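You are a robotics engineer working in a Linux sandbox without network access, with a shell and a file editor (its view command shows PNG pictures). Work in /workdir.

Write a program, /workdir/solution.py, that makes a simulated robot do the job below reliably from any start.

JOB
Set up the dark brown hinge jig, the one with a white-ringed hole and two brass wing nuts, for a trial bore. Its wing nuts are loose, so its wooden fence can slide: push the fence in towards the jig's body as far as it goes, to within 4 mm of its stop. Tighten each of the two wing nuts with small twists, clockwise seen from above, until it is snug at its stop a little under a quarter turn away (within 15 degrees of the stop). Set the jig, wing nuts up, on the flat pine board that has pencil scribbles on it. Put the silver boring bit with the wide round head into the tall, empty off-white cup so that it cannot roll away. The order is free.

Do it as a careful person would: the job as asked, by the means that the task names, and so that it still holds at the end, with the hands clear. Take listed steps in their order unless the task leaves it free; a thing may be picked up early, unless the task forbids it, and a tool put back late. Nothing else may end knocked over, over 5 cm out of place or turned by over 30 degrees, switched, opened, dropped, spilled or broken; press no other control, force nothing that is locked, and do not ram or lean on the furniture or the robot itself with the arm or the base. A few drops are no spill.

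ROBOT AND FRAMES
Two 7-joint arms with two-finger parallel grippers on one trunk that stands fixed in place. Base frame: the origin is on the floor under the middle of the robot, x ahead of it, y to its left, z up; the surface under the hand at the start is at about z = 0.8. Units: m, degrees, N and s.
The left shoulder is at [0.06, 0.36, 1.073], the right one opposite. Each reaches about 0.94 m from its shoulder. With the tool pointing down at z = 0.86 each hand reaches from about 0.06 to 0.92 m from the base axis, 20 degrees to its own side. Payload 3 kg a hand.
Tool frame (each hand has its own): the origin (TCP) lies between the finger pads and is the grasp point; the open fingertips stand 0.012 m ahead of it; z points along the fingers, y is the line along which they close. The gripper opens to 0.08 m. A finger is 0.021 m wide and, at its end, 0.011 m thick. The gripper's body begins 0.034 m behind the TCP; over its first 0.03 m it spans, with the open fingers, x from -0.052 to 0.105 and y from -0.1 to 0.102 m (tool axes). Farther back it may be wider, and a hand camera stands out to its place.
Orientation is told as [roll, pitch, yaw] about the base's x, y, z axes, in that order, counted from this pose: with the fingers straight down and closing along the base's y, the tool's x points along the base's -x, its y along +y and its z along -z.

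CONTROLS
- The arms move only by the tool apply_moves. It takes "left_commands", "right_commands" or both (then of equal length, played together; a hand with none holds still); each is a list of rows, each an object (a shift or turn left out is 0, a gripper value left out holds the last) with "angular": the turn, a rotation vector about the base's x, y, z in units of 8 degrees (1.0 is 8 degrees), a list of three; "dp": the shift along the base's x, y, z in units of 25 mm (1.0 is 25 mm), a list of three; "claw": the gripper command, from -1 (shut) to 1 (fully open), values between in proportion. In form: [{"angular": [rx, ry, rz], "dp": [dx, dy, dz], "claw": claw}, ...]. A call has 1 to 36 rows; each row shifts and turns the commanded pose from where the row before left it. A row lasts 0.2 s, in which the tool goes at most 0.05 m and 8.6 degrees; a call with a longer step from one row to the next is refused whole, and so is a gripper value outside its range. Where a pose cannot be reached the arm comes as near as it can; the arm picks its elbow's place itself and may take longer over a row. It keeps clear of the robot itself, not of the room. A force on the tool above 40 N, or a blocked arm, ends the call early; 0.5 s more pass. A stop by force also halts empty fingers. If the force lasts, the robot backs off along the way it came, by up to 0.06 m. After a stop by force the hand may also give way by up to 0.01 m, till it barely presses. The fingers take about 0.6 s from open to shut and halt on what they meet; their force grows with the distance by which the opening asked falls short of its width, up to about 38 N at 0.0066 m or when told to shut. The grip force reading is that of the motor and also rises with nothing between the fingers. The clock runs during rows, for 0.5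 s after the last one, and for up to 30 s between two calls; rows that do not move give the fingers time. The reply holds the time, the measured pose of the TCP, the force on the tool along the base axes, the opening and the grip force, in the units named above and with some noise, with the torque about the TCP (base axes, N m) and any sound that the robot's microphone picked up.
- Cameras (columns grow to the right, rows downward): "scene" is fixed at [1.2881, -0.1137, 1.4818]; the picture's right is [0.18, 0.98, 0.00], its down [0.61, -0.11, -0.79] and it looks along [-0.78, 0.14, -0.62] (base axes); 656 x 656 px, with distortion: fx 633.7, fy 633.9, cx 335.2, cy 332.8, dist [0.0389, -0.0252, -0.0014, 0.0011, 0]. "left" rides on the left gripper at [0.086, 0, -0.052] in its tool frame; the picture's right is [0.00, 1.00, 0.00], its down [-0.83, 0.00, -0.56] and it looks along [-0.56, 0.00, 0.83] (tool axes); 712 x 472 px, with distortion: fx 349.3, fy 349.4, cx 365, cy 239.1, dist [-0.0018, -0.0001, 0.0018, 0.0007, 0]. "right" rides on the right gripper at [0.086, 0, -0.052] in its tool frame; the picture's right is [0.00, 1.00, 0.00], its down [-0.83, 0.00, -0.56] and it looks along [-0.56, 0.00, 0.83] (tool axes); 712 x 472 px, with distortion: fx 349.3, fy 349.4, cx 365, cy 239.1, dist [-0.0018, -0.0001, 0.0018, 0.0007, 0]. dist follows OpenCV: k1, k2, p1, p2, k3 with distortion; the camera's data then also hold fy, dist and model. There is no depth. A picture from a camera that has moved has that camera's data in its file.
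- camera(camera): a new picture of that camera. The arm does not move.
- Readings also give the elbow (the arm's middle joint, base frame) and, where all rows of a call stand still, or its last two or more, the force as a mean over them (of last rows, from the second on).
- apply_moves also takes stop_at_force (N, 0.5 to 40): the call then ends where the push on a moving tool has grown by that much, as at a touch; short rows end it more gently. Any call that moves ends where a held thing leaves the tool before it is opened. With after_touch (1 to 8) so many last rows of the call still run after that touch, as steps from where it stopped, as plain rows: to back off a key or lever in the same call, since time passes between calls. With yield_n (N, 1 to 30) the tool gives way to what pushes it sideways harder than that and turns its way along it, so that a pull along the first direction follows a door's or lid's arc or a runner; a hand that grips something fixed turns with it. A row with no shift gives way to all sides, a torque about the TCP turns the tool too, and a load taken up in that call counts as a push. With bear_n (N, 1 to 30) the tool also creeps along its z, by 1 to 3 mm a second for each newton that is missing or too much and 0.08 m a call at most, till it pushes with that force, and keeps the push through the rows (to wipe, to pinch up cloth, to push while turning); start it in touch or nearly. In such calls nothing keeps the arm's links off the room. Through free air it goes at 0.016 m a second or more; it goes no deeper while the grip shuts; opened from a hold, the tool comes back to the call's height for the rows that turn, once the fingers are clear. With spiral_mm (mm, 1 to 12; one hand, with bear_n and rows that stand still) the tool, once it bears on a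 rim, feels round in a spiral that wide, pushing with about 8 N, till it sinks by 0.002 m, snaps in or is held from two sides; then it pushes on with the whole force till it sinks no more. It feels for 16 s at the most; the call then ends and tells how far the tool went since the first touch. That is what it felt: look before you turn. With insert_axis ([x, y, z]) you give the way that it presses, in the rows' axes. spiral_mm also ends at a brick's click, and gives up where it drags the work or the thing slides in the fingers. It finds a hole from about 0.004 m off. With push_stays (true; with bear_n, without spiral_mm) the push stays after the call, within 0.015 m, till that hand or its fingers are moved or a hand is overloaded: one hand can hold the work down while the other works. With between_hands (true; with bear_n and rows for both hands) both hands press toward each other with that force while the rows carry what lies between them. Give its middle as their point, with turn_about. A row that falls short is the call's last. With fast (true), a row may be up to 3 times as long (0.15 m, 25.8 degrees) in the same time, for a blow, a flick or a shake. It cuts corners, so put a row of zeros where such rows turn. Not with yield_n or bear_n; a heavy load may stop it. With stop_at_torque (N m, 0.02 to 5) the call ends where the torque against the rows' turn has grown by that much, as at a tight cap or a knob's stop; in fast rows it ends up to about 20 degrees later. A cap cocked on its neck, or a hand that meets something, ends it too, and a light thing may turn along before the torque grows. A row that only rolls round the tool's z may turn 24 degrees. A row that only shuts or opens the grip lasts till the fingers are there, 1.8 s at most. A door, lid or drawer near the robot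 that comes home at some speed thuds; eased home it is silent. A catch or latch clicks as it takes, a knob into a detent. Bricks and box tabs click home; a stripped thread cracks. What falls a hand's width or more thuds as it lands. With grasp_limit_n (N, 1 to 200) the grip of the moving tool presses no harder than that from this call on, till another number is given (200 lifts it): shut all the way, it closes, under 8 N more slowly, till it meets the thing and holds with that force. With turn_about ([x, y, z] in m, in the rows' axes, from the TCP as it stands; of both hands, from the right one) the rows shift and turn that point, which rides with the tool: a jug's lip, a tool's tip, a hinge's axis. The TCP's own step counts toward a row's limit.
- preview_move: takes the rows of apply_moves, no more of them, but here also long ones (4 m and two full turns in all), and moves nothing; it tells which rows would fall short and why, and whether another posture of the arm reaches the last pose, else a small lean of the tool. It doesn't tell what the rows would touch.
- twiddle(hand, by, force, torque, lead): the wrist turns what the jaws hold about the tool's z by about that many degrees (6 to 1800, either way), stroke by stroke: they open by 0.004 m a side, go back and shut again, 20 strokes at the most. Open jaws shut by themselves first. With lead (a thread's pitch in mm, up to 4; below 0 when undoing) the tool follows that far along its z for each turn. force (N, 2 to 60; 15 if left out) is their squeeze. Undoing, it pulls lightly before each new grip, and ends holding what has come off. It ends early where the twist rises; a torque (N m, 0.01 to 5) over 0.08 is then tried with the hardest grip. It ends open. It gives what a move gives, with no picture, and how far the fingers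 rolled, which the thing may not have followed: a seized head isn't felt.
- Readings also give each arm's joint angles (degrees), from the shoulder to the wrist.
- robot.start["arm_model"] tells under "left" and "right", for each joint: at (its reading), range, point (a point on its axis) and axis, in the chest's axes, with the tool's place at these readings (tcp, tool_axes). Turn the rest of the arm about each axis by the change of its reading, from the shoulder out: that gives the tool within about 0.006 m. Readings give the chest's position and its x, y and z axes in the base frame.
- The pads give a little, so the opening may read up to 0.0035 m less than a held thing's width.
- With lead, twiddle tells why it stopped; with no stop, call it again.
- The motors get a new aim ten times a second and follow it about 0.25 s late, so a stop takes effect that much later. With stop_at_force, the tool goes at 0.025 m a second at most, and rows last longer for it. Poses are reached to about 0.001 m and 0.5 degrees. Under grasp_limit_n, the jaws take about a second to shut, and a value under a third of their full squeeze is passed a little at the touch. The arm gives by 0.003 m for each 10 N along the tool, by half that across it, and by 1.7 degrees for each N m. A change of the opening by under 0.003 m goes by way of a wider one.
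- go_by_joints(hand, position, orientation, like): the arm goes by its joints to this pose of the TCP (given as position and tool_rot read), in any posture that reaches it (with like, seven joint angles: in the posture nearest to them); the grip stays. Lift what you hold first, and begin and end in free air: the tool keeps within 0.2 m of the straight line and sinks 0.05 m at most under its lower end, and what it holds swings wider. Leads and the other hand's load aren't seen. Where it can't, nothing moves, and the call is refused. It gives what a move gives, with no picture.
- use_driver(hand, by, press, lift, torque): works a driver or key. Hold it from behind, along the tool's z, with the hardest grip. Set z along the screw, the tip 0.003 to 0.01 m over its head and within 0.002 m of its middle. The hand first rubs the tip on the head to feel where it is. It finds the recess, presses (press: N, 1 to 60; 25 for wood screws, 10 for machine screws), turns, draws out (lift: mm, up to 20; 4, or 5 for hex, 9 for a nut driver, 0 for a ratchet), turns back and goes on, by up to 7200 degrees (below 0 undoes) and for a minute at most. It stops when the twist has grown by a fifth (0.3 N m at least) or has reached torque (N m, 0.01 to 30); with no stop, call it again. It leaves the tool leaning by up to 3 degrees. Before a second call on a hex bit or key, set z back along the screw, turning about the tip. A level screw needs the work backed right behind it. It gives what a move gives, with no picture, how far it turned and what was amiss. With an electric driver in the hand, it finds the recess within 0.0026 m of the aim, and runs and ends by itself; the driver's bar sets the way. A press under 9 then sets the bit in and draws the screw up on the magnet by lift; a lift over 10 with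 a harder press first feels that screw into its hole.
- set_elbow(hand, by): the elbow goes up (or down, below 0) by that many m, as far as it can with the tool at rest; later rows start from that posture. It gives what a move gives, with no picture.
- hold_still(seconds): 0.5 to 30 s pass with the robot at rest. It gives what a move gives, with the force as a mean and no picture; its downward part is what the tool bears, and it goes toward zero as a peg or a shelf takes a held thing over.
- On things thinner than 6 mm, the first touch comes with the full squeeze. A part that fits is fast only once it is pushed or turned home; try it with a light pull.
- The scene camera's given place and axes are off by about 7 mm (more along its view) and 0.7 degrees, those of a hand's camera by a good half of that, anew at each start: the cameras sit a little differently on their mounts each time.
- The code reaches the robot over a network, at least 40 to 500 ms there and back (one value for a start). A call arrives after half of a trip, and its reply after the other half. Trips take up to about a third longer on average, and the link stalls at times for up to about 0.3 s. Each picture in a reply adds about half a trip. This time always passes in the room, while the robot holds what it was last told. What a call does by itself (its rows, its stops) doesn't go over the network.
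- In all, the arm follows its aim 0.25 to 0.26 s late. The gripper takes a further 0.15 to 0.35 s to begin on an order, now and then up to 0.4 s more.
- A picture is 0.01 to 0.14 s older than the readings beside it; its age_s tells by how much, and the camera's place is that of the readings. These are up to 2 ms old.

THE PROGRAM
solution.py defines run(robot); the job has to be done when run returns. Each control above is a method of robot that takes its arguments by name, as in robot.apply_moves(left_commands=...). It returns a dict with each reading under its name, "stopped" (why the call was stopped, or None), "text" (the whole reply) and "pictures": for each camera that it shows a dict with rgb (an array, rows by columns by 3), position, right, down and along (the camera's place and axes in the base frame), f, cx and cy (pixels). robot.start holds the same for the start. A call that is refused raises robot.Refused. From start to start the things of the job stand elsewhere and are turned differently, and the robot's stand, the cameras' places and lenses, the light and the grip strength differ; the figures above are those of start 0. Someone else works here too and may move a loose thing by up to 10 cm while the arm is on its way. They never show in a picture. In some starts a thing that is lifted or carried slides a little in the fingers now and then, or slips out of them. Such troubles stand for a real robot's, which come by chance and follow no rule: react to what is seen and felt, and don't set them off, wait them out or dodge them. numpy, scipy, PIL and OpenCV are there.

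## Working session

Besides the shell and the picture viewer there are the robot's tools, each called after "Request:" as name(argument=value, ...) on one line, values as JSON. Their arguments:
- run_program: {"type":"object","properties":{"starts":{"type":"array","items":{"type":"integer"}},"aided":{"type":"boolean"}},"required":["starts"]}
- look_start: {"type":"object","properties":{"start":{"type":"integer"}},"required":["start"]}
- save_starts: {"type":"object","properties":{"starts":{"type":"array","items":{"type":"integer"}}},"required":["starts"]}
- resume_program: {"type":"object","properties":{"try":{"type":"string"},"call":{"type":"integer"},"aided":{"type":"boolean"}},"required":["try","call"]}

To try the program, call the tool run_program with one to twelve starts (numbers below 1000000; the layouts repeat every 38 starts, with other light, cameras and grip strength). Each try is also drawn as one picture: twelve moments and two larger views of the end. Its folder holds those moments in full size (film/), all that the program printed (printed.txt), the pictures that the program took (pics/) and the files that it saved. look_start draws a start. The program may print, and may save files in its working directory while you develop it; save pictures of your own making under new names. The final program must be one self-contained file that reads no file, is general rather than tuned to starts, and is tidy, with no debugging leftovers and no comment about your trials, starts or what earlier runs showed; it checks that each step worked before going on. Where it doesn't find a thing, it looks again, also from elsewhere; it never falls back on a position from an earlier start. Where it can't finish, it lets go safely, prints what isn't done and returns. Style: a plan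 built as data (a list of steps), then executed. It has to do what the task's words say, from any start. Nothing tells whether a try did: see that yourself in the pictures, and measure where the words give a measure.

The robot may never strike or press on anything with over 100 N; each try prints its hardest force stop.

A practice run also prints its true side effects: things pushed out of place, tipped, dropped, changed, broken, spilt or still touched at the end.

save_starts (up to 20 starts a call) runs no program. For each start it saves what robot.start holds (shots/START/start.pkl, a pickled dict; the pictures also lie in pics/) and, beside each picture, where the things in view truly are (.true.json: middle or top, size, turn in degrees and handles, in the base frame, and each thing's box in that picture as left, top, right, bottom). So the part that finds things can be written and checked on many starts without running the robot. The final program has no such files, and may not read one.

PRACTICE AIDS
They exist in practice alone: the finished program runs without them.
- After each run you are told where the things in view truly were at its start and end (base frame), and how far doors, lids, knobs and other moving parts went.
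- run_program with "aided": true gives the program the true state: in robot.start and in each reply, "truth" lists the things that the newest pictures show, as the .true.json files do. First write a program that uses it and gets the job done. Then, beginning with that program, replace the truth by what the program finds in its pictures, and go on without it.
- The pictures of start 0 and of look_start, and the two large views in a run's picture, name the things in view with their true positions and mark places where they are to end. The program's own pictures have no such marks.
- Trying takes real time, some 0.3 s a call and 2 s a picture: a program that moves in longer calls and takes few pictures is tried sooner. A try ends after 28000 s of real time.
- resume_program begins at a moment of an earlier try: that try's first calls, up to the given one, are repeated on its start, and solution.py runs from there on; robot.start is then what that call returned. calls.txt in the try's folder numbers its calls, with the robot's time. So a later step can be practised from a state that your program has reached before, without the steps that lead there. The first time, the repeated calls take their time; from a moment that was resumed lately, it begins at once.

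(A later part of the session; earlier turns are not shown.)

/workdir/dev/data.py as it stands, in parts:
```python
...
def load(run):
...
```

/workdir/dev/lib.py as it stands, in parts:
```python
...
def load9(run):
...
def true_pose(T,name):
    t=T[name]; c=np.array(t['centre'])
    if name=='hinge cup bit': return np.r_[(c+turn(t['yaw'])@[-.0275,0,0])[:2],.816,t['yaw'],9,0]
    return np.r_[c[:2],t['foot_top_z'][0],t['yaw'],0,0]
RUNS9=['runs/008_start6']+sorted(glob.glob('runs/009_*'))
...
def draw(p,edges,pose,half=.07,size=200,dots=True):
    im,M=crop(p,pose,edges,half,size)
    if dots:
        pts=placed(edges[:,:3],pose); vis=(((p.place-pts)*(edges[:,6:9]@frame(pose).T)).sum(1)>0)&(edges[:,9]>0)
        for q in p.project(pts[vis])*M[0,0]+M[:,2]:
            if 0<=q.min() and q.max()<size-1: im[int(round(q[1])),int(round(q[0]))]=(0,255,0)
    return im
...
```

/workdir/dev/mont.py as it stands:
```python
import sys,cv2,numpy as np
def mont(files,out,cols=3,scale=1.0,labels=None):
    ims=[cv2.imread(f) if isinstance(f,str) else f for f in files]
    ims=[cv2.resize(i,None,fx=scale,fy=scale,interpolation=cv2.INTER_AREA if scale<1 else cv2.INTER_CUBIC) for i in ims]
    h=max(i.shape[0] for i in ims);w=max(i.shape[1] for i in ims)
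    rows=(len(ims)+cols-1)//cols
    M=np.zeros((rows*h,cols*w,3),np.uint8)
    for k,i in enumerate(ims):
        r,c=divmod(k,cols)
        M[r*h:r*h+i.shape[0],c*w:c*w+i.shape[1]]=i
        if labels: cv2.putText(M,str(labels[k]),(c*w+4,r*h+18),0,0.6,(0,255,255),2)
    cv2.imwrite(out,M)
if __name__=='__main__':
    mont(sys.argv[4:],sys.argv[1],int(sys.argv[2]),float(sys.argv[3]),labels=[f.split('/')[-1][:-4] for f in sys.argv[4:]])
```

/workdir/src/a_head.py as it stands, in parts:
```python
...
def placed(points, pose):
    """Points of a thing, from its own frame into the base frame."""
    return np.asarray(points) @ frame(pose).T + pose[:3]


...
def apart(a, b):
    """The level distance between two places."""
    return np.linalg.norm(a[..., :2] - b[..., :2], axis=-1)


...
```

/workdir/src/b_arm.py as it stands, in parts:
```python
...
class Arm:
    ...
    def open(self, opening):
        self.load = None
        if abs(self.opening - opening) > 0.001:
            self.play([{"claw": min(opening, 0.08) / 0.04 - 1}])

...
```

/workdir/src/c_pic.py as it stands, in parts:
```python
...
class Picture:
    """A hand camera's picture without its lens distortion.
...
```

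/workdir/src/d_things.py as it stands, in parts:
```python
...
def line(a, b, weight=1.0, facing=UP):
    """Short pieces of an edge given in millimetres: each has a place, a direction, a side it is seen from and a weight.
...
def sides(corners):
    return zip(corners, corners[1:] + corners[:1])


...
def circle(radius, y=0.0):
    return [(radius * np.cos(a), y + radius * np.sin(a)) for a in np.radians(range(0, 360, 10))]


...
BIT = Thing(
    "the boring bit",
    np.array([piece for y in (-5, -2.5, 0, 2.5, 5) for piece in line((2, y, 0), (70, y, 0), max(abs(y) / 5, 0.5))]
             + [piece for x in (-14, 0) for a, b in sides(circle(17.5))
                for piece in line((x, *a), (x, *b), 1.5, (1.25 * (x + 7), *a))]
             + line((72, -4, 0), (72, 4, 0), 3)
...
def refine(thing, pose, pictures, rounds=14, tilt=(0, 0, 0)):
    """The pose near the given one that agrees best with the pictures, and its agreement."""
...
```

```bash
cd /workdir; cat >> dev/lib.py <<'E'
def loadrun(run,sel=lambda l:True):
    L=pickle.load(open(f'{run}/log.pkl','rb')); fs=sorted((f for f in glob.glob(f'{run}/pics/*.png') if '/000_' not in f),key=lambda f:int(f.split('/')[-1].split('_')[0])); P=[]
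    assert len(fs)==len(L['log']),(len(fs),len(L['log']))
    for i,(f,l) in enumerate(zip(fs,L['log'])):
        l['i']=i
        if not sel(l): continue
        d=dict(l['pic']); d['rgb']=cv2.imread(f)[:,:,::-1]
        p=Picture(d,L['mounts'][l['hand']],l['opening']); p.hand=l['hand']; p.tag=l.get('tag','survey'); p.truth=l['truth']; p.rgb=d['rgb']; p.found=l.get('pose'); p.call=l['call']; p.i=i; P.append(p)
    return P
E
ls runs/016_start1/pics | wc -l; ls runs/016_start1/pics | head -12; python3 - <<'E'
import sys;sys.path.insert(0,'dev')
from lib import *
P=loadrun('runs/016_start1',lambda l:'bit' in l.get('tag',''))
ims=[draw(p,BIT.edges,p.found,size=240) for p in P[:12]]
mont(ims,'dev/v.png',6,1,[p.call for p in P[:12]])
mont(['runs/016_start1/relief1.png','runs/016_start1/relief8.png'],'dev/v2.png',1,1.3)
E
```

```text
864
000_left.json
000_left.png
000_right.json
000_right.png
000_scene.json
000_scene.png
005_left.json
005_left.png
008_left.json
008_left.png
012_left.json
012_left.png
```

View /workdir/dev/v.png

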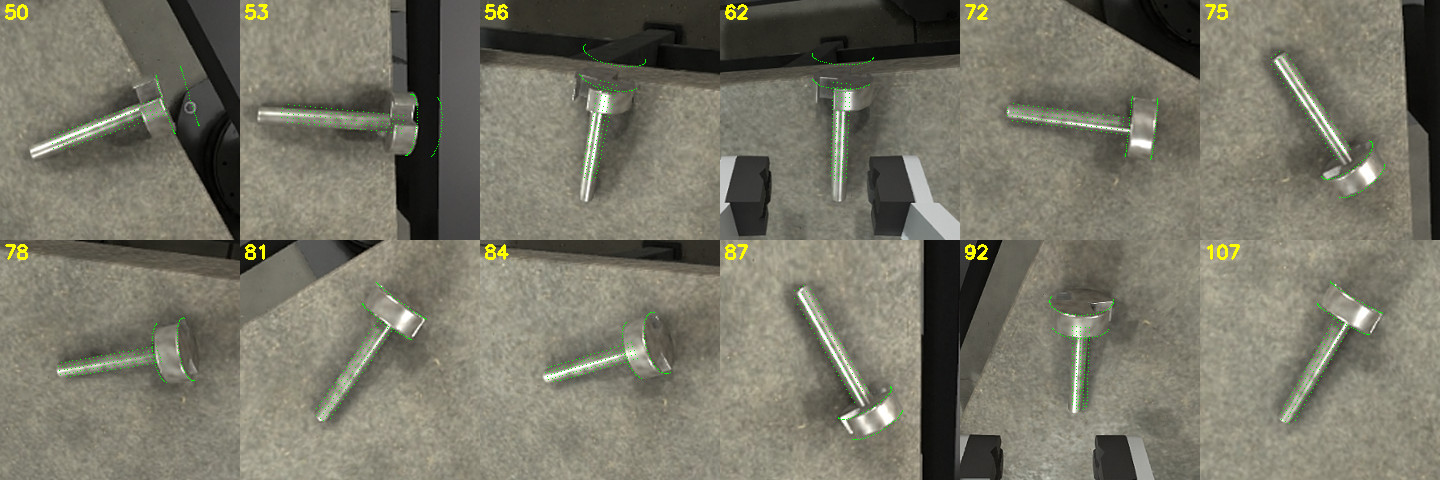

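View /workdir/dev/v2.png

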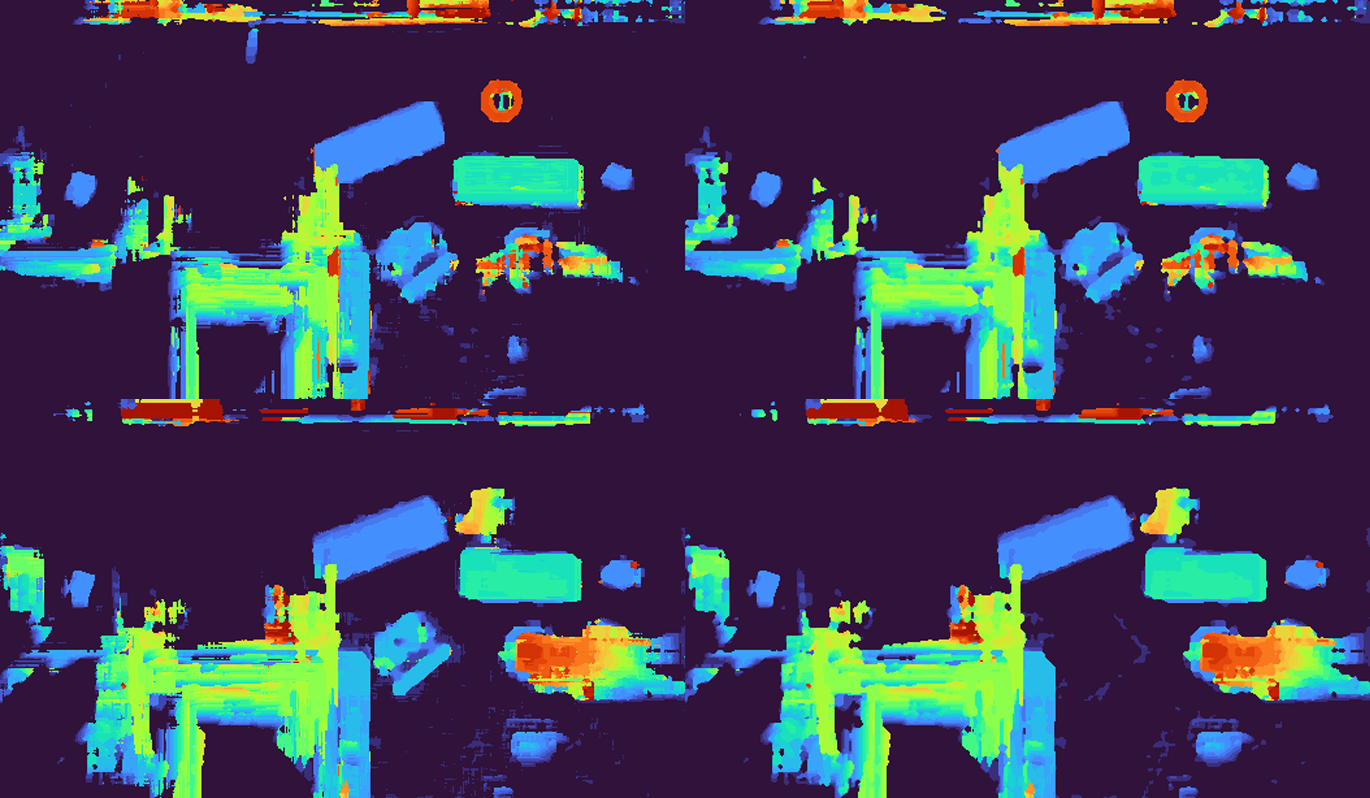

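```bash
cd /workdir; cat > dev/t8.py <<'E'
from lib import *
def model(end=3,calm=76,cw=-.7,ring=1.5):
    return np.array([piece for y in (-5, -2.5, 0, 2.5, 5) for piece in line((2, y, 0), (70, y, 0), max(abs(y) / 5, 0.5))]
             + [piece for x in (-14, 0) for a, b in sides(circle(17.5)) for piece in line((x, *a), (x, *b), ring, (1.25 * (x + 7), *a))]
             + line((72, -4, 0), (72, 4, 0), end)
             + [piece for y in (-5, 0, 5) for x in (-46, calm) for piece in line((x, y, 0), (x + 22, y, 0), cw)]
             + [piece for y in (-22, 22) for piece in line((15, y, 0), (80, y, 0), -0.5)])
sets=[]
P=loadrun('runs/016_start1',lambda l:'bit' in l.get('tag',''))
sets.append((P[:3],true_pose(P[0].truth,'hinge cup bit'))); sets.append((P[3:4],sets[0][1])); sets.append((P[4:7],P[4].found)); sets.append((P[10:11],P[4].found))
for run in RUNS9:
    P,m=load9(run); sets.append(([p for p in P if p.tag=='hinge cup bit'],true_pose(P[-1].truth,'hinge cup bit')))
for kw in (dict(calm=82),dict(),dict(end=6,cw=-1.2),dict(end=6,cw=-1.2,ring=2.5)):
    B=BIT._replace(edges=model(**kw)); o=[]
    for ps,T in sets:
        R=[refine(B,np.r_[placed((d,0,0),T)[:2],T[2:]],ps) for d in(-.014,0,.014)]
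        good=max([s for p,s in R if apart(p,T)<.005],default=0); bad=max([s for p,s in R if apart(p,T)>=.005],default=0)
        o.append('%.2f/%.2f'%(good,bad))
    print(kw,' '.join(o))
E
python3 dev/t8.py
```

```text
{'calm': 82} 0.35/0.24 0.00/0.25 0.38/0.18 0.26/0.16 0.28/0.14 0.39/0.16 0.32/0.18 0.33/0.18 0.35/0.23 0.31/0.16 0.30/0.18 0.30/0.19 0.37/0.23 0.38/0.20 0.32/0.20 0.24/0.14 0.35/0.24
{} 0.35/0.23 0.00/0.24 0.38/0.17 0.26/0.15 0.27/0.13 0.39/0.00 0.32/0.18 0.33/0.17 0.35/0.23 0.31/0.16 0.30/0.18 0.29/0.18 0.36/0.23 0.38/0.19 0.32/0.20 0.25/0.14 0.35/0.24
{'end': 6, 'cw': -1.2} 0.32/0.17 0.17/0.21 0.35/0.11 0.25/0.11 0.25/0.08 0.37/0.00 0.30/0.16 0.31/0.11 0.33/0.21 0.29/0.13 0.27/0.10 0.26/0.12 0.34/0.20 0.34/0.12 0.30/0.18 0.22/0.12 0.33/0.21
{'end': 6, 'cw': -1.2, 'ring': 2.5} 0.31/0.20 0.00/0.23 0.36/0.13 0.24/0.12 0.23/0.07 0.34/0.15 0.27/0.13 0.30/0.12 0.30/0.17 0.28/0.11 0.24/0.12 0.25/0.14 0.31/0.18 0.33/0.12 0.29/0.16 0.22/0.11 0.31/0.19
```

```bash
cd /workdir && ls && wc -l src/*.py dev/*.py && cat build.sh && cat src/a_head.py src/b_arm.py
```

```text
build.sh
dev
full.txt
pics
runs
shots
solution.py
src
start0
    92 src/a_head.py
   197 src/b_arm.py
   156 src/c_pic.py
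   234 src/d_things.py
    70 src/e_relief.py
   163 src/f_bench.py
   369 src/g_actions.py
    52 src/h_plan.py
    38 dev/arm0.py
    37 dev/cal1.py
    29 dev/cam.py
    22 dev/cover.py
    29 dev/data.py
   124 dev/find.py
    28 dev/hm1.py
    84 dev/kin.py
    44 dev/lib.py
    15 dev/look1.py
    14 dev/mont.py
   120 dev/pic.py
    55 dev/relief.py
    44 dev/relief2.py
    15 dev/summ.py
    11 dev/t2.py
    24 dev/t3.py
    34 dev/t4.py
    11 dev/t5.py
    14 dev/t6.py
    15 dev/t7.py
    19 dev/t8.py
    19 dev/t_find.py
    81 dev/tail.py
    19 dev/x1.py
    26 dev/x2.py
    15 dev/x3.py
    42 dev/x4.py
    47 dev/x5.py
    65 dev/x6.py
    23 dev/x7.py
    53 dev/xlib.py
  2549 total
#!/bin/sh
cd /workdir
cat src/[a-h]_*.py > solution.py
[ "$1" = dev ] && cat dev/tail.py >> solution.py
python3 -c "import solution" && wc -l solution.py
"""Sets up the hinge jig for a trial bore and puts the boring bit into the cup.

The hand cameras find the things by their edges and measure a height map of the bench. Every grasp and path is
chosen against that map and the arms' reach. PLAN, at the end of the file, lists the steps and their checks.
A pose of a thing is [x, y, z, yaw, pitch, roll]; a pose of a hand is a place and a rotation matrix.
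"""
import itertools
from collections import namedtuple
from functools import partial

import cv2
import numpy as np
from scipy import fft
from scipy.optimize import least_squares
from scipy.spatial.transform import Rotation

TABLE = 0.8
BOARD_TOP = TABLE + 0.019
CUP_RIM = TABLE + 0.09
TRAVEL = 0.97  # a hand moves freely from this height on
UP = np.array([0.0, 0.0, 1.0])
LEVEL = np.array([1.0, 1.0, 0.0])

FINGERS_DOWN = np.diag([-1.0, 1.0, -1.0])
FINGERTIP = 0.012
CAMERA_AT = np.array([0.086, 0.0, -0.052])
SIGHT = np.array([-0.438, 0.0, 0.899])  # from the camera to the middle of what the fingers leave in view
CAMERA_AXES = np.array([[0.0, 1.0, 0.0], [-0.8266, 0.0, -0.5628], [-0.5628, 0.0, 0.8266]])


class Trouble(Exception):
    """An action did not go as expected."""


# ---------------------------------------------------------------------------------------------------- geometry

def turn(yaw, pitch=0.0, roll=0.0):
    angles = np.stack(np.broadcast_arrays(yaw, pitch, roll), -1)
    return Rotation.from_euler("ZYX", angles, degrees=True).as_matrix()


def tool(yaw, pitch=0.0, roll=0.0):
    return turn(yaw, pitch, roll) @ FINGERS_DOWN


def angles_of(rot):
    """Yaw, pitch and roll of a hand."""
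    return Rotation.from_matrix(rot @ FINGERS_DOWN).as_euler("ZYX", degrees=True)


def frame(pose):
    return turn(*pose[3:])


def placed(points, pose):
    """Points of a thing, from its own frame into the base frame."""
    return np.asarray(points) @ frame(pose).T + pose[:3]


def carried(points, places, rots):
    """The same points in many poses at once."""
    return points @ np.swapaxes(rots, -1, -2) + places[..., None, :]


def at_height(place, z):
    return place[..., :3] * LEVEL + np.multiply.outer(z, UP)


def wrap(angle, period=360.0):
    return (angle + period / 2) % period - period / 2


def apart(a, b):
    """The level distance between two places."""
    return np.linalg.norm(a[..., :2] - b[..., :2], axis=-1)


def mesh(*ranges):
    """Every combination of the given values, one to a row."""
    return np.array(list(itertools.product(*ranges)), float)


def sheet(x0, x1, y0, y1, z, step=0.014):
    """Points that cover a level rectangle."""
    return mesh(np.linspace(x0, x1, int((x1 - x0) / step) + 2), np.linspace(y0, y1, int((y1 - y0) / step) + 2), [z])


def gripper_shape(opening):
    """Points on the gripper's underside, in the tool frame."""
    fingers = [(x, side * (opening / 2 + y), z) for x in (-0.009, 0.009) for side in (-1, 1)
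               for y, z in ((0.0, FINGERTIP), (0.011, FINGERTIP), (0.018, -0.006), (0.026, -0.028))]
    return np.vstack([fingers, sheet(-0.03, 0.03, -0.101, 0.101, -0.034), sheet(-0.052, 0.105, -0.022, 0.022, -0.034)])


# -------------------------------------------------------------------------------------------------------- arms

class Chain:
    """Kinematics of one arm, for many poses at once. Joint angles are in radians."""

    REST = np.radians([0, 10, 0, 110, 0, 65, -45])
    SWUNG = np.radians([-60, 0, 75, 0, 55, 0, 0])
    FOLDED = np.radians([0, -35, 0, 50, 0, -30, 0])

    def __init__(self, model, chest, chest_axes):
        axes = np.array(chest_axes).T
        self.at = np.radians(model["at"])
        self.low = np.radians(model["range"])[:, 0] + np.radians([6, 12, 6, 30, 6, 6, 6])
        self.high = np.radians(model["range"])[:, 1] - np.radians([6, 12, 6, 2, 6, 6, 6])
        self.points = np.array(model["point"]) @ axes.T + chest
        self.axes = np.array(model["axis"]) @ axes.T
        self.axes /= np.linalg.norm(self.axes, axis=1, keepdims=True)
        self.tcp = axes @ model["tcp"] + chest
        self.tool_axes = Rotation.from_matrix(axes @ np.array(model["tool_axes"]).T).as_matrix()
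        self.shoulder = self.points[0]
        self.sense = np.sign(self.axes[0, 2])

    def forward(self, joints):
        rot, shift = np.tile(np.eye(3), (len(joints), 1, 1)), np.zeros((len(joints), 3))
        points, axes = [], []
        for j in range(7):
            points.append(rot @ self.points[j] + shift)
            axes.append(rot @ self.axes[j])
            cross = np.cross(np.eye(3), self.axes[j])
            angle = (joints[:, j] - self.at[j])[:, None, None]
            rot = rot @ (np.eye(3) + np.sin(angle) * cross + (1 - np.cos(angle)) * (cross @ cross))
            shift = points[-1] - rot @ self.points[j]
        return rot @ self.tcp + shift, rot @ self.tool_axes, np.stack(points, 1), np.stack(axes, 1)

    def solve(self, places, rots, joints):
        """Joint angles for the poses, starting from the given ones, and which of the poses they reach."""
        joints = np.clip(joints, self.low, self.high)
        for _ in range(35):
            tcp, rot, points, axes = self.forward(joints)
            error = np.hstack([places - tcp, 0.3 * Rotation.from_matrix(rots @ rot.transpose(0, 2, 1)).as_rotvec()])
            if np.abs(error).max() < 3e-4:
                break
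            rates = np.concatenate([np.cross(axes, tcp[:, None] - points), 0.3 * axes], 2)
            pull = (rates @ error[..., None])[..., 0]
            rates *= ~((joints <= self.low) & (pull < 0) | (joints >= self.high) & (pull > 0))[..., None]
            step = (rates @ np.linalg.solve(rates.transpose(0, 2, 1) @ rates + 2e-4 * np.eye(6), error[..., None]))[..., 0]
            joints = np.clip(joints + step / np.maximum(1, np.abs(step).max(1, keepdims=True) / 0.3), self.low, self.high)
        return joints, (np.linalg.norm(error, axis=1) < 0.0015) & (points[:, 3, 2] > self.shoulder[2] - 0.02)

    def postures(self, places, rots):
        """Like solve, from a plain posture; the elbow swings aside only where the hand is close to the shoulder."""
        bearing = np.arctan2(places[:, 1] - self.shoulder[1], places[:, 0] - self.shoulder[0])
        yaw = np.arctan2(-rots[:, 1, 0] - rots[:, 0, 1], rots[:, 1, 1] - rots[:, 0, 0])
        plain = np.tile(self.REST, (len(rots), 1))
        plain[:, 0] = self.sense * bearing
        plain[:, 6] += wrap(self.sense * (bearing - yaw) - self.REST[6], 2 * np.pi)
        joints, ok = self.solve(places, rots, plain)
        for swing in (-1, 1):
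            todo = ~ok & (apart(places, self.shoulder) < 0.45)
            if todo.any():
                joints[todo], ok[todo] = self.solve(places[todo], rots[todo], plain[todo] + self.FOLDED + swing * self.SWUNG)
        return joints, ok

    def strain(self, joints):
        """How awkward each posture is: a swung elbow, or joints near their limits."""
        room = np.minimum(joints - self.low, self.high - joints)
        return 0.5 * np.abs(joints[..., 2]) + 3 * np.maximum(0.2 - room, 0).sum(-1)


# A thing in a hand: the fingers' opening, and its origin, axes and outer points in the tool frame.
Load = namedtuple("Load", "thing width offset axes points")


class Arm:
    """One arm with its gripper and camera, and its latest readings."""

    def __init__(self, robot, hand):
        start = robot.start
        self.robot, self.hand = robot, hand
        self.side = 1 if hand == "left" else -1
        self.chain = Chain(start["arm_model"][hand], np.array(start["chest position"]), start["chest axes"])
        self.home = np.array([0.36, self.side * 0.58, 1.15])
        self.mount = np.zeros(6)  # how far the camera sits off its given place and axes
        self.load = None
        self.read(start)

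    def read(self, reply):
        self.place = np.array(reply[self.hand + "_position"])
        self.rot = tool(*reply[self.hand + "_tool_rot"][::-1])
        self.joints = np.radians(reply[self.hand + "_joint angles"])
        self.opening = reply[self.hand + "_opening"]
        self.stopped = reply.get("stopped")

    def holds(self):
        return self.load is not None and self.opening > self.load.width - 0.005

    def effort(self, *poses, from_here=False):
        """For many ways at once: the joints at the first pose, and how awkward it is to go through the poses in turn."""
        count = max(max(place.size // 3, rot.size // 9) for place, rot in poses)
        joints, postures, costs = np.tile(self.joints, (count, 1)), [], np.zeros(count)
        for place, rot in poses:
            pose = np.broadcast_to(place, (count, 3)), np.broadcast_to(rot, (count, 3, 3))
            joints, ok = self.chain.solve(*pose, joints) if postures or from_here else self.chain.postures(*pose)
            postures.append(joints)
            costs = np.maximum(costs, np.where(ok, self.chain.strain(joints), np.inf))
        return postures[0], costs + 0.03 * np.abs(postures[0] - self.joints).sum(1)

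    def call(self, control, **arguments):
        try:
            self.read(control(**arguments))
        except self.robot.Refused as refusal:
            raise Trouble(f"the {self.hand} arm refused a move ({refusal})") from None
        if self.load and (not self.holds() or "left the tool" in (self.stopped or "")):
            self.load = self.load._replace(width=np.inf)
            raise Trouble(f"{self.load.thing.name} slipped out of the {self.hand} hand")

    def play(self, rows, **options):
        for first in range(0, len(rows), 36):
            self.call(self.robot.apply_moves, **{self.hand + "_commands": rows[first:first + 36]}, **options)
            if self.stopped:
                break

    def glide(self, *poses, pace=0.02, swing=7.0, **options):
        """Straight lines through the poses, at most pace metres and swing degrees a row."""
        rows, place, rot = [], self.place, self.rot
        for next_place, next_rot in poses:
            shift, spin = next_place - place, Rotation.from_matrix(next_rot @ rot.T).as_rotvec(degrees=True)
            count = int(max(np.linalg.norm(shift) / pace, np.linalg.norm(spin) / swing)) + 1
            rows += [{"dp": (shift / count / 0.025).tolist(), "angular": (spin / count / 8).tolist()}] * count
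            place, rot = next_place, next_rot
        self.play(rows, **options)

    def move(self, *poses):
        """A glide through free air that has to arrive; one that ends a little off is corrected."""
        self.glide(*poses)
        if not self.stopped and np.linalg.norm(self.place - poses[-1][0]) > 0.003:
            self.glide(poses[-1])
        self.expect(poses[-1][0], 0.008)

    def feel(self, place, rot, force):
        """A slow glide that ends at the first touch. Returns how far it fell short."""
        self.glide((place, rot), pace=0.005, swing=2.5, stop_at_force=force)
        return np.linalg.norm(self.place - place)

    def creep(self, place, rot, force=6):
        """A slow glide that has to arrive without a touch."""
        if self.feel(place, rot, force) > 0.004:
            self.expect(place, 0.004)

    def expect(self, place, within):
        if self.stopped or np.linalg.norm(self.place - place) > within:
            raise Trouble(f"the {self.hand} hand did not arrive ({self.stopped or 'out of reach'})")

    def rise(self):
        z = TRAVEL + (0.06 if self.load else 0)
        if self.place[2] < z - 0.01:
            self.glide((at_height(self.place, z), self.rot))

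    def jump(self, place, rot, like=None):
        """Goes by the joints to a pose in free air, in a posture like the given one if there is one."""
        like = self.effort((place, rot))[0][0] if like is None else like
        self.rise()
        self.call(self.robot.go_by_joints, hand=self.hand, position=place.tolist(),
                  orientation=angles_of(rot)[::-1].tolist(), like=np.degrees(like).tolist())
        self.expect(place, 0.006)

    def park(self):
        if apart(self.place, self.home) > 0.1 or self.place[2] < 1.1:
            self.jump(self.home, tool(0))

    def open(self, opening):
        self.load = None
        if abs(self.opening - opening) > 0.001:
            self.play([{"claw": min(opening, 0.08) / 0.04 - 1}])

    def shut(self, least, most, what):
        """Shuts the fingers, which have to come to rest at an opening between the two given."""
        self.play([{"claw": -1.0}])
        if not least <= self.opening <= most:
            raise Trouble(f"the fingers are {1000 * self.opening:.0f} mm apart, so they do not hold {what}")

    def take(self, thing, place, rot, points):
        """Notes that the fingers hold a thing whose origin and axes are as given."""
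        offset, axes = self.rot.T @ (place - self.place), self.rot.T @ rot
        self.load = Load(thing, self.opening, offset, axes, points @ axes.T + offset)

    def let_go(self, play=0.01):
        """Opens the fingers by so much and draws them back."""
        self.open(self.opening + play)
        self.glide((self.place - 0.05 * self.rot[:, 2], self.rot), pace=0.008)
        self.rise()

    def picture(self):
        self.call(self.robot.hold_still, seconds=0.5)
        return Picture(self.robot.camera(camera=self.hand)["pictures"][self.hand], self.mount, self.opening)
```

```bash
cd /workdir && cat src/c_pic.py src/d_things.py
```

```text
# ---------------------------------------------------------------------------------------------------- pictures

def blur(image, sigma):
    return cv2.GaussianBlur(image, (0, 0), sigma)


def box(image, size):
    return cv2.blur(image, (size, size))


def disc(radius):
    return cv2.getStructuringElement(cv2.MORPH_ELLIPSE, (2 * radius + 1,) * 2)


def sample(layer, pixels):
    values = cv2.remap(layer, pixels.reshape(-1, pixels.shape[-2], 2).astype(np.float32), None, cv2.INTER_LINEAR)
    return values.reshape(pixels.shape[:-1] + layer.shape[2:])


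def edge_field(tones, clear, axes):
    """For each cell: the cosine and sine of twice the direction of the edge there, and the edge's strength."""
    du, dv = np.gradient(tones * np.float32([1, 2, 2]), axis=axes)
    uu, uv, vv = (du * du).sum(2), (du * dv).sum(2), (dv * dv).sum(2)
    scale = clear / (uu + vv + 12 * np.median((uu + vv)[clear] if clear.any() else 1) + 1e-9)
    return np.dstack([(vv - uu) * scale, -2 * uv * scale, (uu + vv) * scale]).astype(np.float32)


class Grid:
    """Square cells on a level plane: rows run along the base's x, columns along its y."""

    def __init__(self, centre, half_x, half_y, cell):
        self.cell = cell
        self.shape = (2 * round(half_x / cell) + 1, 2 * round(half_y / cell) + 1)
        self.corner = np.array(centre[:2]) - cell * (np.array(self.shape) // 2)

    def places(self, cells, z):
        xy = self.corner + self.cell * np.asarray(cells)
        return np.concatenate([xy, np.full(xy.shape[:-1] + (1,), z)], -1)

    def plane(self):
        return self.places(np.moveaxis(np.indices(self.shape), 0, -1), TABLE)

    def index(self, places):
        cells = np.rint((places[..., :2] - self.corner) / self.cell).astype(int)
        return np.clip(cells[..., 0], 0, self.shape[0] - 1), np.clip(cells[..., 1], 0, self.shape[1] - 1)


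WORKSPACE = Grid((0.62, -0.03), 0.46, 0.79, 0.003)


class Picture:
    """A hand camera's picture without its lens distortion.

    tones holds brightness, redness and yellowness as logarithms, measured from the picture's usual (the table's).
    clear is 1 where the picture shows the bench as it is now.
    """

    def __init__(self, data, mount, opening):
        self.mount = mount
        self.lens = np.array([[data["f"], 0, data["cx"]], [0, data.get("fy", data["f"]), data["cy"]], [0, 0, 1]])
        self.place = np.array(data["position"], float)
        self.axes = Rotation.from_matrix(np.array([data["right"], data["down"], data["along"]]).T).as_matrix()
        rgb = np.ascontiguousarray(data["rgb"], np.uint8)
        maps = cv2.initUndistortRectifyMap(self.lens, np.array(data.get("dist", np.zeros(5)), float), None, self.lens,
                                           rgb.shape[1::-1], cv2.CV_32FC1)
        rgb = cv2.remap(rgb, *maps, cv2.INTER_CUBIC, borderMode=cv2.BORDER_REPLICATE).astype(np.float32) + 8
        self.clear = np.zeros(rgb.shape[:2], np.float32)
        self.clear[4:-4, 4:-4] = 1
        for side in (-1, 1):
            finger = [(x, side * (opening / 2 + y), z) for x in (-0.015, 0.015)
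                      for y, z in ((-0.007, 0.018), (0.016, 0.018), (-0.007, -0.04), (0.034, -0.04))]
            pixels = (finger - CAMERA_AT) @ (self.lens @ CAMERA_AXES).T
            self.hide(pixels[:, :2] / pixels[:, 2:])
        red, green, blue = cv2.split(np.log(rgb))
        soft = max(1, 0.28 / (self.place[2] - TABLE))
        tones = np.dstack([blur(np.log(rgb.mean(2)), 0.8 * soft), blur(red - green, 1.3 * soft), blur(green - blue, 1.3 * soft)])
        self.tones = tones - np.median(tones[::4, ::4][self.clear[::4, ::4] > 0], axis=0)
        self.edges = edge_field(self.tones, self.clear > 0, (1, 0))

    def hide(self, pixels):
        cv2.fillConvexPoly(self.clear, cv2.convexHull(np.clip(pixels, -5000, 5000).astype(np.int32)), 0)

    def pose(self, mount=None):
        mount = self.mount if mount is None else mount
        return self.place + self.axes @ mount[:3], self.axes @ Rotation.from_rotvec(mount[3:]).as_matrix()

    def project(self, places):
        place, axes = self.pose()
        seen = (places - place.astype(places.dtype)) @ (axes @ self.lens.T).astype(places.dtype)
        return seen[..., :2] / np.maximum(seen[..., 2:], 1e-3)

    def cast(self, pixels, mount=None):
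        """Where the rays through these pixels meet the table."""
        place, axes = self.pose(mount)
        rays = np.c_[pixels, np.ones(len(pixels))] @ (axes @ np.linalg.inv(self.lens)).T
        return place + rays * ((TABLE - place[2]) / rays[:, 2:])

    def shows(self, places):
        return sample(self.clear, self.project(np.atleast_2d(places))) > 0.99

    def flat(self, layer, grid, z):
        """A layer of this picture as seen from above, were everything at the level z."""
        place, axes = self.pose()
        to_room = np.c_[[0, grid.cell, 0], [grid.cell, 0, 0], np.r_[grid.corner, z] - place]
        return cv2.warpPerspective(layer, self.lens @ axes.T @ to_room, grid.shape[::-1],
                                   flags=cv2.INTER_LINEAR | cv2.WARP_INVERSE_MAP)

    def softened(self, grid):
        """The tones, blurred to suit the grid's cells, with clear as a fourth layer."""
        sigma = 0.33 * grid.cell * self.lens[0, 0] / (self.place[2] - TABLE)
        return np.dstack([blur(self.tones, sigma), cv2.erode(self.clear, disc(round(3 * sigma) + 1))])


def table_matches(a, b):
    """Pixels of two pictures that show the same spots of the table's grain."""
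    middle = np.array([[a.lens[0, 2], 200.0]])
    grid = Grid((a.cast(middle)[0] + b.cast(middle)[0]) / 2, 0.27, 0.33, 0.0012)
    half, reach, grains, both = 15, 16, [], np.ones(grid.shape, np.float32)
    for picture in (a, b):
        light = picture.flat(picture.tones, grid, TABLE)[..., 0]
        detail = light - blur(light, 3)
        grains.append(detail / np.sqrt(blur(detail * detail, 6) + 1e-5))
        both *= picture.flat(picture.clear, grid, TABLE)
    both = cv2.erode(both, np.ones((2 * half + 13,) * 2)) > 0.99
    spots, shifts, edge = [], [], half + reach
    for row, col in itertools.product(*(range(edge, size - edge, 27) for size in grid.shape)):
        if not both[row, col]:
            continue
        fit = cv2.matchTemplate(grains[1][row - edge:row + edge + 1, col - edge:col + edge + 1],
                                grains[0][row - half:row + half + 1, col - half:col + half + 1], cv2.TM_CCOEFF_NORMED)
        i, j = np.unravel_index(fit.argmax(), fit.shape)
        if min(i, j) > 0 and max(i, j) < 2 * reach:
            best, peaks = fit[i, j], ((i, fit[i - 1:i + 2, j].copy()), (j, fit[i, j - 1:j + 2].copy()))
            fit[max(i - 3, 0):i + 4, max(j - 3, 0):j + 4] = 0
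            if best > max(0.35, 1.4 * fit.max()):
                spots.append((row, col))
                shifts.append([k - reach + (v[0] - v[2]) / (2 * (v[0] + v[2] - 2 * v[1]) - 1e-9) for k, v in peaks])
    spots, shifts = np.reshape(spots, (-1, 2)), np.reshape(shifts, (-1, 2))
    return a.project(grid.places(spots, TABLE)), b.project(grid.places(spots + shifts, TABLE))


def fit_mount(pictures, mount):
    """The shift and turn of a hand camera under which its pictures agree on the table's grain."""
    matches = [(a, b, *table_matches(a, b)) for a, b in itertools.combinations(pictures, 2) if apart(a.place, b.place) < 0.45]
    spread = np.array([0.003] * 3 + [0.006] * 3)

    def misfit(guess):
        gaps = [(a.cast(one, guess) - b.cast(two, guess))[:, :2] for a, b, one, two in matches]
        return 1000 * np.concatenate(gaps + [np.zeros((0, 2))])

    for scale, power in ((4.0, 0.5), (1.5, 0.75), (0.6, 1), (0.5, 1)):
        weights = (1 + (misfit(mount) ** 2).sum(1, keepdims=True) / scale ** 2) ** -power
        mount = least_squares(lambda guess: np.r_[(weights * misfit(guess)).ravel(), guess / spread], mount, x_scale=spread).x
    return mount


# ------------------------------------------------------------------------------------------------------ things

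def line(a, b, weight=1.0, facing=UP):
    """Short pieces of an edge given in millimetres: each has a place, a direction, a side it is seen from and a weight.

    A negative weight marks a spot that has to be free of edges.
    """
    a, b = np.array(a, float), np.array(b, float)
    length = np.linalg.norm(b - a)
    count = int(length / 3) + 1
    return [np.r_[(a + (b - a) * (k + 0.5) / count) / 1000, (b - a) / length, facing, weight] for k in range(count)]


def sides(corners):
    return zip(corners, corners[1:] + corners[:1])


def loop(corners, z, weight=1.0):
    return [piece for a, b in sides(corners) for piece in line((*a, z), (*b, z), weight)]


def block(corners, top):
    feet = [piece for a, b in sides(corners) for piece in line((*a, 0), (*b, 0), 0.5, (b[1] - a[1], a[0] - b[0], 0))]
    return loop(corners, top) + feet


def rectangle(x0, x1, y0, y1):
    return [(x0, y0), (x1, y0), (x1, y1), (x0, y1)]


def circle(radius, y=0.0):
    return [(radius * np.cos(a), y + radius * np.sin(a)) for a in np.radians(range(0, 360, 10))]


# A thing rests with its origin at z and with a pitch; its plainest edges then lie at the given level.
Rest = namedtuple("Rest", "z pitch level yaws gleams", defaults=[False])
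# The mean tones at these points of a thing have to lie between low and high.
Patch = namedtuple("Patch", "points low high")
# least is the agreement from which a thing counts as seen; tilt is how far to search when it may lie askew.
Thing = namedtuple("Thing", "name edges rests patches least tilt")

JIG = Thing(
    "the hinge jig",
    np.array(block([(-70, -39), (70, -39), (70, 25), (56, 39), (-56, 39), (-70, 25)], 24)
             + loop(circle(17.5, 3), 24, 1.5) + loop(circle(24, 3), 24, 2) + loop(rectangle(31, 61, 15, 27), 24, 2)),
    [Rest(z, 0, z + 0.024, range(0, 360, 4)) for z in (TABLE, BOARD_TOP)],
    [Patch(sheet(-0.06, -0.03, 0.0, 0.025, 0.024), (-3, 0.04, -1), (0.3, 2, 1))], 0.33, (0.005, 5, 5))
BOARD = Thing(
    "the scribbled board", np.array(block(rectangle(-140, 140, -44.5, 44.5), 19)),
    [Rest(TABLE, 0, BOARD_TOP, range(0, 180, 2))],
    [Patch(sheet(-0.13, 0.13, -0.03, 0.03, 0.019), (-0.4, -0.1, -0.1), (3, 1, 1))], 0.35, None)
CUP = Thing(
    "the tall cup", np.array(loop(circle(40.5), 91) + loop(circle(37.5), 91)),
    [Rest(TABLE, 0, CUP_RIM, [0])],
    [Patch(np.c_[circle(39), [91] * 36] / 1000, (-0.3, -0.2, -0.2), (3, 0.2, 0.3))], 0.33, None)
# The bit's origin is where its head meets its shank, and its x runs up the shank.
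BIT = Thing(
    "the boring bit",
    np.array([piece for y in (-5, -2.5, 0, 2.5, 5) for piece in line((2, y, 0), (70, y, 0), max(abs(y) / 5, 0.5))]
             + [piece for x in (-14, 0) for a, b in sides(circle(17.5))
                for piece in line((x, *a), (x, *b), 1.5, (1.25 * (x + 7), *a))]
             + line((72, -4, 0), (72, 4, 0), 3)
             + [piece for y in (-5, 0, 5) for x in (-46, 82) for piece in line((x, y, 0), (x + 22, y, 0), -0.7)]
             + [piece for y in (-22, 22) for piece in line((15, y, 0), (80, y, 0), -0.5)]),
    [Rest(TABLE + 0.016, 9, TABLE + 0.013, range(0, 360, 6), True)],
    [Patch(sheet(0.0, 0.07, y, y, 0.0), (-0.9, -0.12, -0.15), (3, 0.12, 0.15)) for y in (-0.018, 0.0, 0.018)],
    0.21, (0.005, 6, 0))

FENCE = np.array(block(rectangle(-74, 74, -69, -49), 26))
BLADE = np.array(loop(rectangle(-17, 17, -2.3, 2.3), 43))
# A wing nut's pivot and the direction of its blade at the stop, in the jig's frame.
Wing = namedtuple("Wing", "pivot stop")
WINGS = [Wing((-0.05, -0.019, 0.0), 20), Wing((0.05, -0.019, 0.0), -20)]


def outline(thing):
    return thing.edges[thing.edges[:, 9] > 0, :3]


def jig_footprint(gap, z):
    return sheet(-0.074, 0.074, -0.069 - gap, 0.039, z)


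def jig_bulk(gap):
    blades = [sheet(x - 0.012, x + 0.012, y - 0.012, y + 0.012, 0.043) for (x, y, _), _ in WINGS]
    return np.vstack([jig_footprint(gap, 0.0), jig_footprint(gap, 0.026)] + blades)


def agreement(edges, poses, pictures):
    """For each pose, how well the pictures show these edges there: 0 by chance, near 1 at best."""
    rots = turn(*poses[:, 3:].T).transpose(0, 2, 1)
    places, along, facing = (np.float32(edges[:, k:k + 3] @ rots) for k in (0, 3, 6))
    places += poses[:, None, :3]
    total = full = 0
    for picture in pictures:
        pixels = picture.project(places)
        way = picture.project(places + 0.002 * along) - pixels
        u, v = np.moveaxis(way / (np.linalg.norm(way, axis=2, keepdims=True) + 1e-6), 2, 0)
        cosine, sine, strength = np.moveaxis(sample(picture.edges, pixels), 2, 0)
        weights = edges[:, 9] * sample(picture.clear, pixels) * (((picture.place - places) * facing).sum(2) > 0)
        total = total + (weights * np.where(weights > 0, cosine * (u * u - v * v) + sine * 2 * u * v, strength)).sum(1)
        full = full + np.maximum(weights, 0).sum(1)
    return total / (full + 0.3 * np.maximum(edges[:, 9], 0).sum())


def refine(thing, pose, pictures, rounds=14, tilt=(0, 0, 0)):
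    """The pose near the given one that agrees best with the pictures, and its agreement."""
    dice, edges = np.random.default_rng(0), thing.edges
    spread = np.array([0.005, 0.005, tilt[0], 0.25 / np.abs(edges[:, 0]).max(), tilt[1], tilt[2]])
    for _ in range(rounds):
        poses = np.vstack([pose, pose + spread * dice.standard_normal((60, 6))])
        best = poses[np.argsort(-agreement(edges, poses, pictures))[:8]]
        spread = 0.55 * spread + 0.45 * np.sqrt(((best - pose) ** 2).mean(0))
        pose = best.mean(0)
    return pose, agreement(edges, pose[None], pictures)[0]


def tones_at(places, pictures):
    """The mean tones that the pictures show at each row of places."""
    places, total, count = np.float32(places), 0, 1e-6
    for picture in pictures:
        pixels = picture.project(places)
        clear = sample(picture.clear, pixels)[..., None]
        total, count = total + (clear * sample(picture.tones, pixels)).sum(-2), count + clear.sum(-2)
    return total / count


def coloured_like(thing, pose, pictures):
    tones = [tones_at(placed(patch.points, pose), pictures) for patch in thing.patches]
    return all((patch.low <= tone).all() and (tone <= patch.high).all() for patch, tone in zip(thing.patches, tones))


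def from_above(pictures, grid, level, measure):
    """The mean over the pictures of a measure taken on their tones, were everything at that level."""
    total, count = 0, 0.5
    for picture in pictures:
        layers = picture.flat(picture.softened(grid), grid, level)
        clear = cv2.erode(layers[..., 3], disc(2)) > 0.99
        total, count = total + measure(layers[..., :3], clear), count + clear[..., None]
    return np.float32(total / count)


def outline_fits(thing, rest, pictures, grid):
    """For each yaw, a map of how well the thing's plainest edges fit with its origin in each cell."""
    size = [fft.next_fast_len(n + int(0.15 / grid.cell)) for n in grid.shape]
    spectrum = fft.rfft2(from_above(pictures, grid, rest.level, lambda *view: edge_field(*view, (0, 1))), size, (0, 1))
    edges = thing.edges[np.abs(rest.z + thing.edges[:, :3] @ turn(0, rest.pitch)[2] - rest.level) < 0.012]
    for yaw in rest.yaws:
        cells = np.rint(edges[:, :3] @ turn(yaw, rest.pitch).T / grid.cell).astype(int)
        u, v, _ = turn(yaw, rest.pitch) @ edges[:, 3:6].T
        wanted, stencil = edges[:, 9] > 0, np.zeros(size + [3], np.float32)
        np.add.at(stencil, (-cells[:, 0], -cells[:, 1]), np.c_[(u * u - v * v) * wanted, 2 * u * v * wanted, ~wanted] * edges[:, 9:])
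        yield yaw, fft.irfft2((spectrum * fft.rfft2(stencil, axes=(0, 1))).sum(2), size)[:grid.shape[0], :grid.shape[1]]


def gleam_fits(thing, rest, pictures, grid):
    """Like outline_fits, from the gleam along a shank: brighter than both its sides, and no longer than a shank."""
    light = from_above(pictures, grid, rest.level, lambda tones, clear: tones[..., :1] * clear[..., None])[..., 0]
    busy = blur(np.abs(light - blur(light, 0.008 / grid.cell)), 0.006 / grid.cell)

    def shifted(image, yaw, x, y):
        row, col, _ = turn(yaw) @ (x, y, 0) / grid.cell
        return cv2.warpAffine(image, np.array([[1, 0, -col], [0, 1, -row]]), grid.shape[::-1])

    for yaw in rest.yaws:
        stroke = sum(shifted(light, yaw, x, 0) for x in np.linspace(-0.012, 0.012, 7)) / 7
        gleam = stroke - np.maximum(shifted(stroke, yaw, 0, 0.0055), shifted(stroke, yaw, 0, -0.0055))
        along = [shifted(gleam, yaw, x, 0) for x in (0.022, 0.055, -0.036, 0.09)]
        around = sum(shifted(busy, yaw, x, y) for x, y in ((0.05, 0.026), (0.05, -0.026), (0.098, 0), (-0.04, 0))) / 4
        yield yaw, (np.minimum(*along[:2]) - np.maximum(np.maximum(*along[2:]), 0)) / (0.02 + around)


def sightings(thing, rest, pictures, grid):
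    """Rough poses of the thing in one way of resting, the likeliest first."""
    best, best_yaw = np.full(grid.shape, -np.inf), np.zeros(grid.shape)
    for yaw, fit in (gleam_fits if rest.gleams else outline_fits)(thing, rest, pictures, grid):
        best_yaw[fit > best] = yaw
        best = np.maximum(best, fit)
    peaks = np.argwhere(best == cv2.dilate(best, disc(5)))
    peaks = peaks[np.argsort(-best[tuple(peaks.T)])[:80]]
    return [np.r_[grid.places(peak, rest.z), best_yaw[tuple(peak)], rest.pitch, 0] for peak in peaks]


def candidates(thing, pictures, grid):
    """Poses at which the pictures may show the thing, with their agreements, the best first."""
    found = []
    for rest in thing.rests:
        rough = (pose for pose in sightings(thing, rest, pictures, grid) if coloured_like(thing, pose, pictures))
        for pose in itertools.islice(rough, 10 if rest.gleams else 3):
            views = [picture for picture in pictures if picture.shows(placed(outline(thing), pose)).any()]
            found.append(refine(thing, pose, views, 8))
    return sorted(found, key=lambda one: -one[1])


def recognise(thing, pictures, near):
    """The thing's pose if the pictures show it about that place, else None."""
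    for pose, _ in candidates(thing, pictures, Grid(near, 0.2, 0.2, 0.002))[:2]:
        pose, score = refine(thing, pose, pictures)
        if thing.tilt:
            tilted, better = refine(thing, pose, pictures, 20, thing.tilt)
            if better > score + 0.07:
                pose, score = tilted, better
        if score > thing.least and (thing is not BOARD or scribbled(pose, pictures)):
            return pose
    return None


def scribbled(pose, pictures):
    """Whether the board's face shows more strokes across its grain than along it."""
    strokes = np.array([piece for x in range(-110, 110) for piece in line((x, -12, 19), (x, 12, 19))])
    return agreement(strokes, pose[None], pictures)[0] > -0.02


def fence_gap(pose, pictures):
    """How far the fence stands out from its stop."""
    gaps = np.arange(0.0, 0.022, 0.0005)
    poses = np.array([np.r_[placed((0, -gap, 0), pose), pose[3:]] for gap in gaps])
    return gaps[agreement(FENCE, poses, pictures).argmax()]


def wing_slack(wing, pose, pictures):
    """How many degrees a wing nut is short of its stop, from its blade's edges and yellow brass."""
    slacks = np.arange(-20.0, 100.0)
    poses = np.array([np.r_[placed(wing.pivot, pose), pose[3] + wing.stop + slack, 0, 0] for slack in slacks])
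    blade = mesh(np.outer((-1, 1), (0.01, 0.012, 0.014, 0.016)).ravel(), [0], (0.037, 0.04, 0.0425))
    _, red, yellow = tones_at([placed(blade, one) for one in poses], pictures).T
    return slacks[(agreement(BLADE, poses, pictures) + 2 * (yellow - red)).argmax()]


def clutter_in_cup(pose, pictures):
    """The strength of the edges seen down the middle of the cup; an empty cup is smooth there."""
    return float(getattr(clutter_in_cup,"v",0))
```

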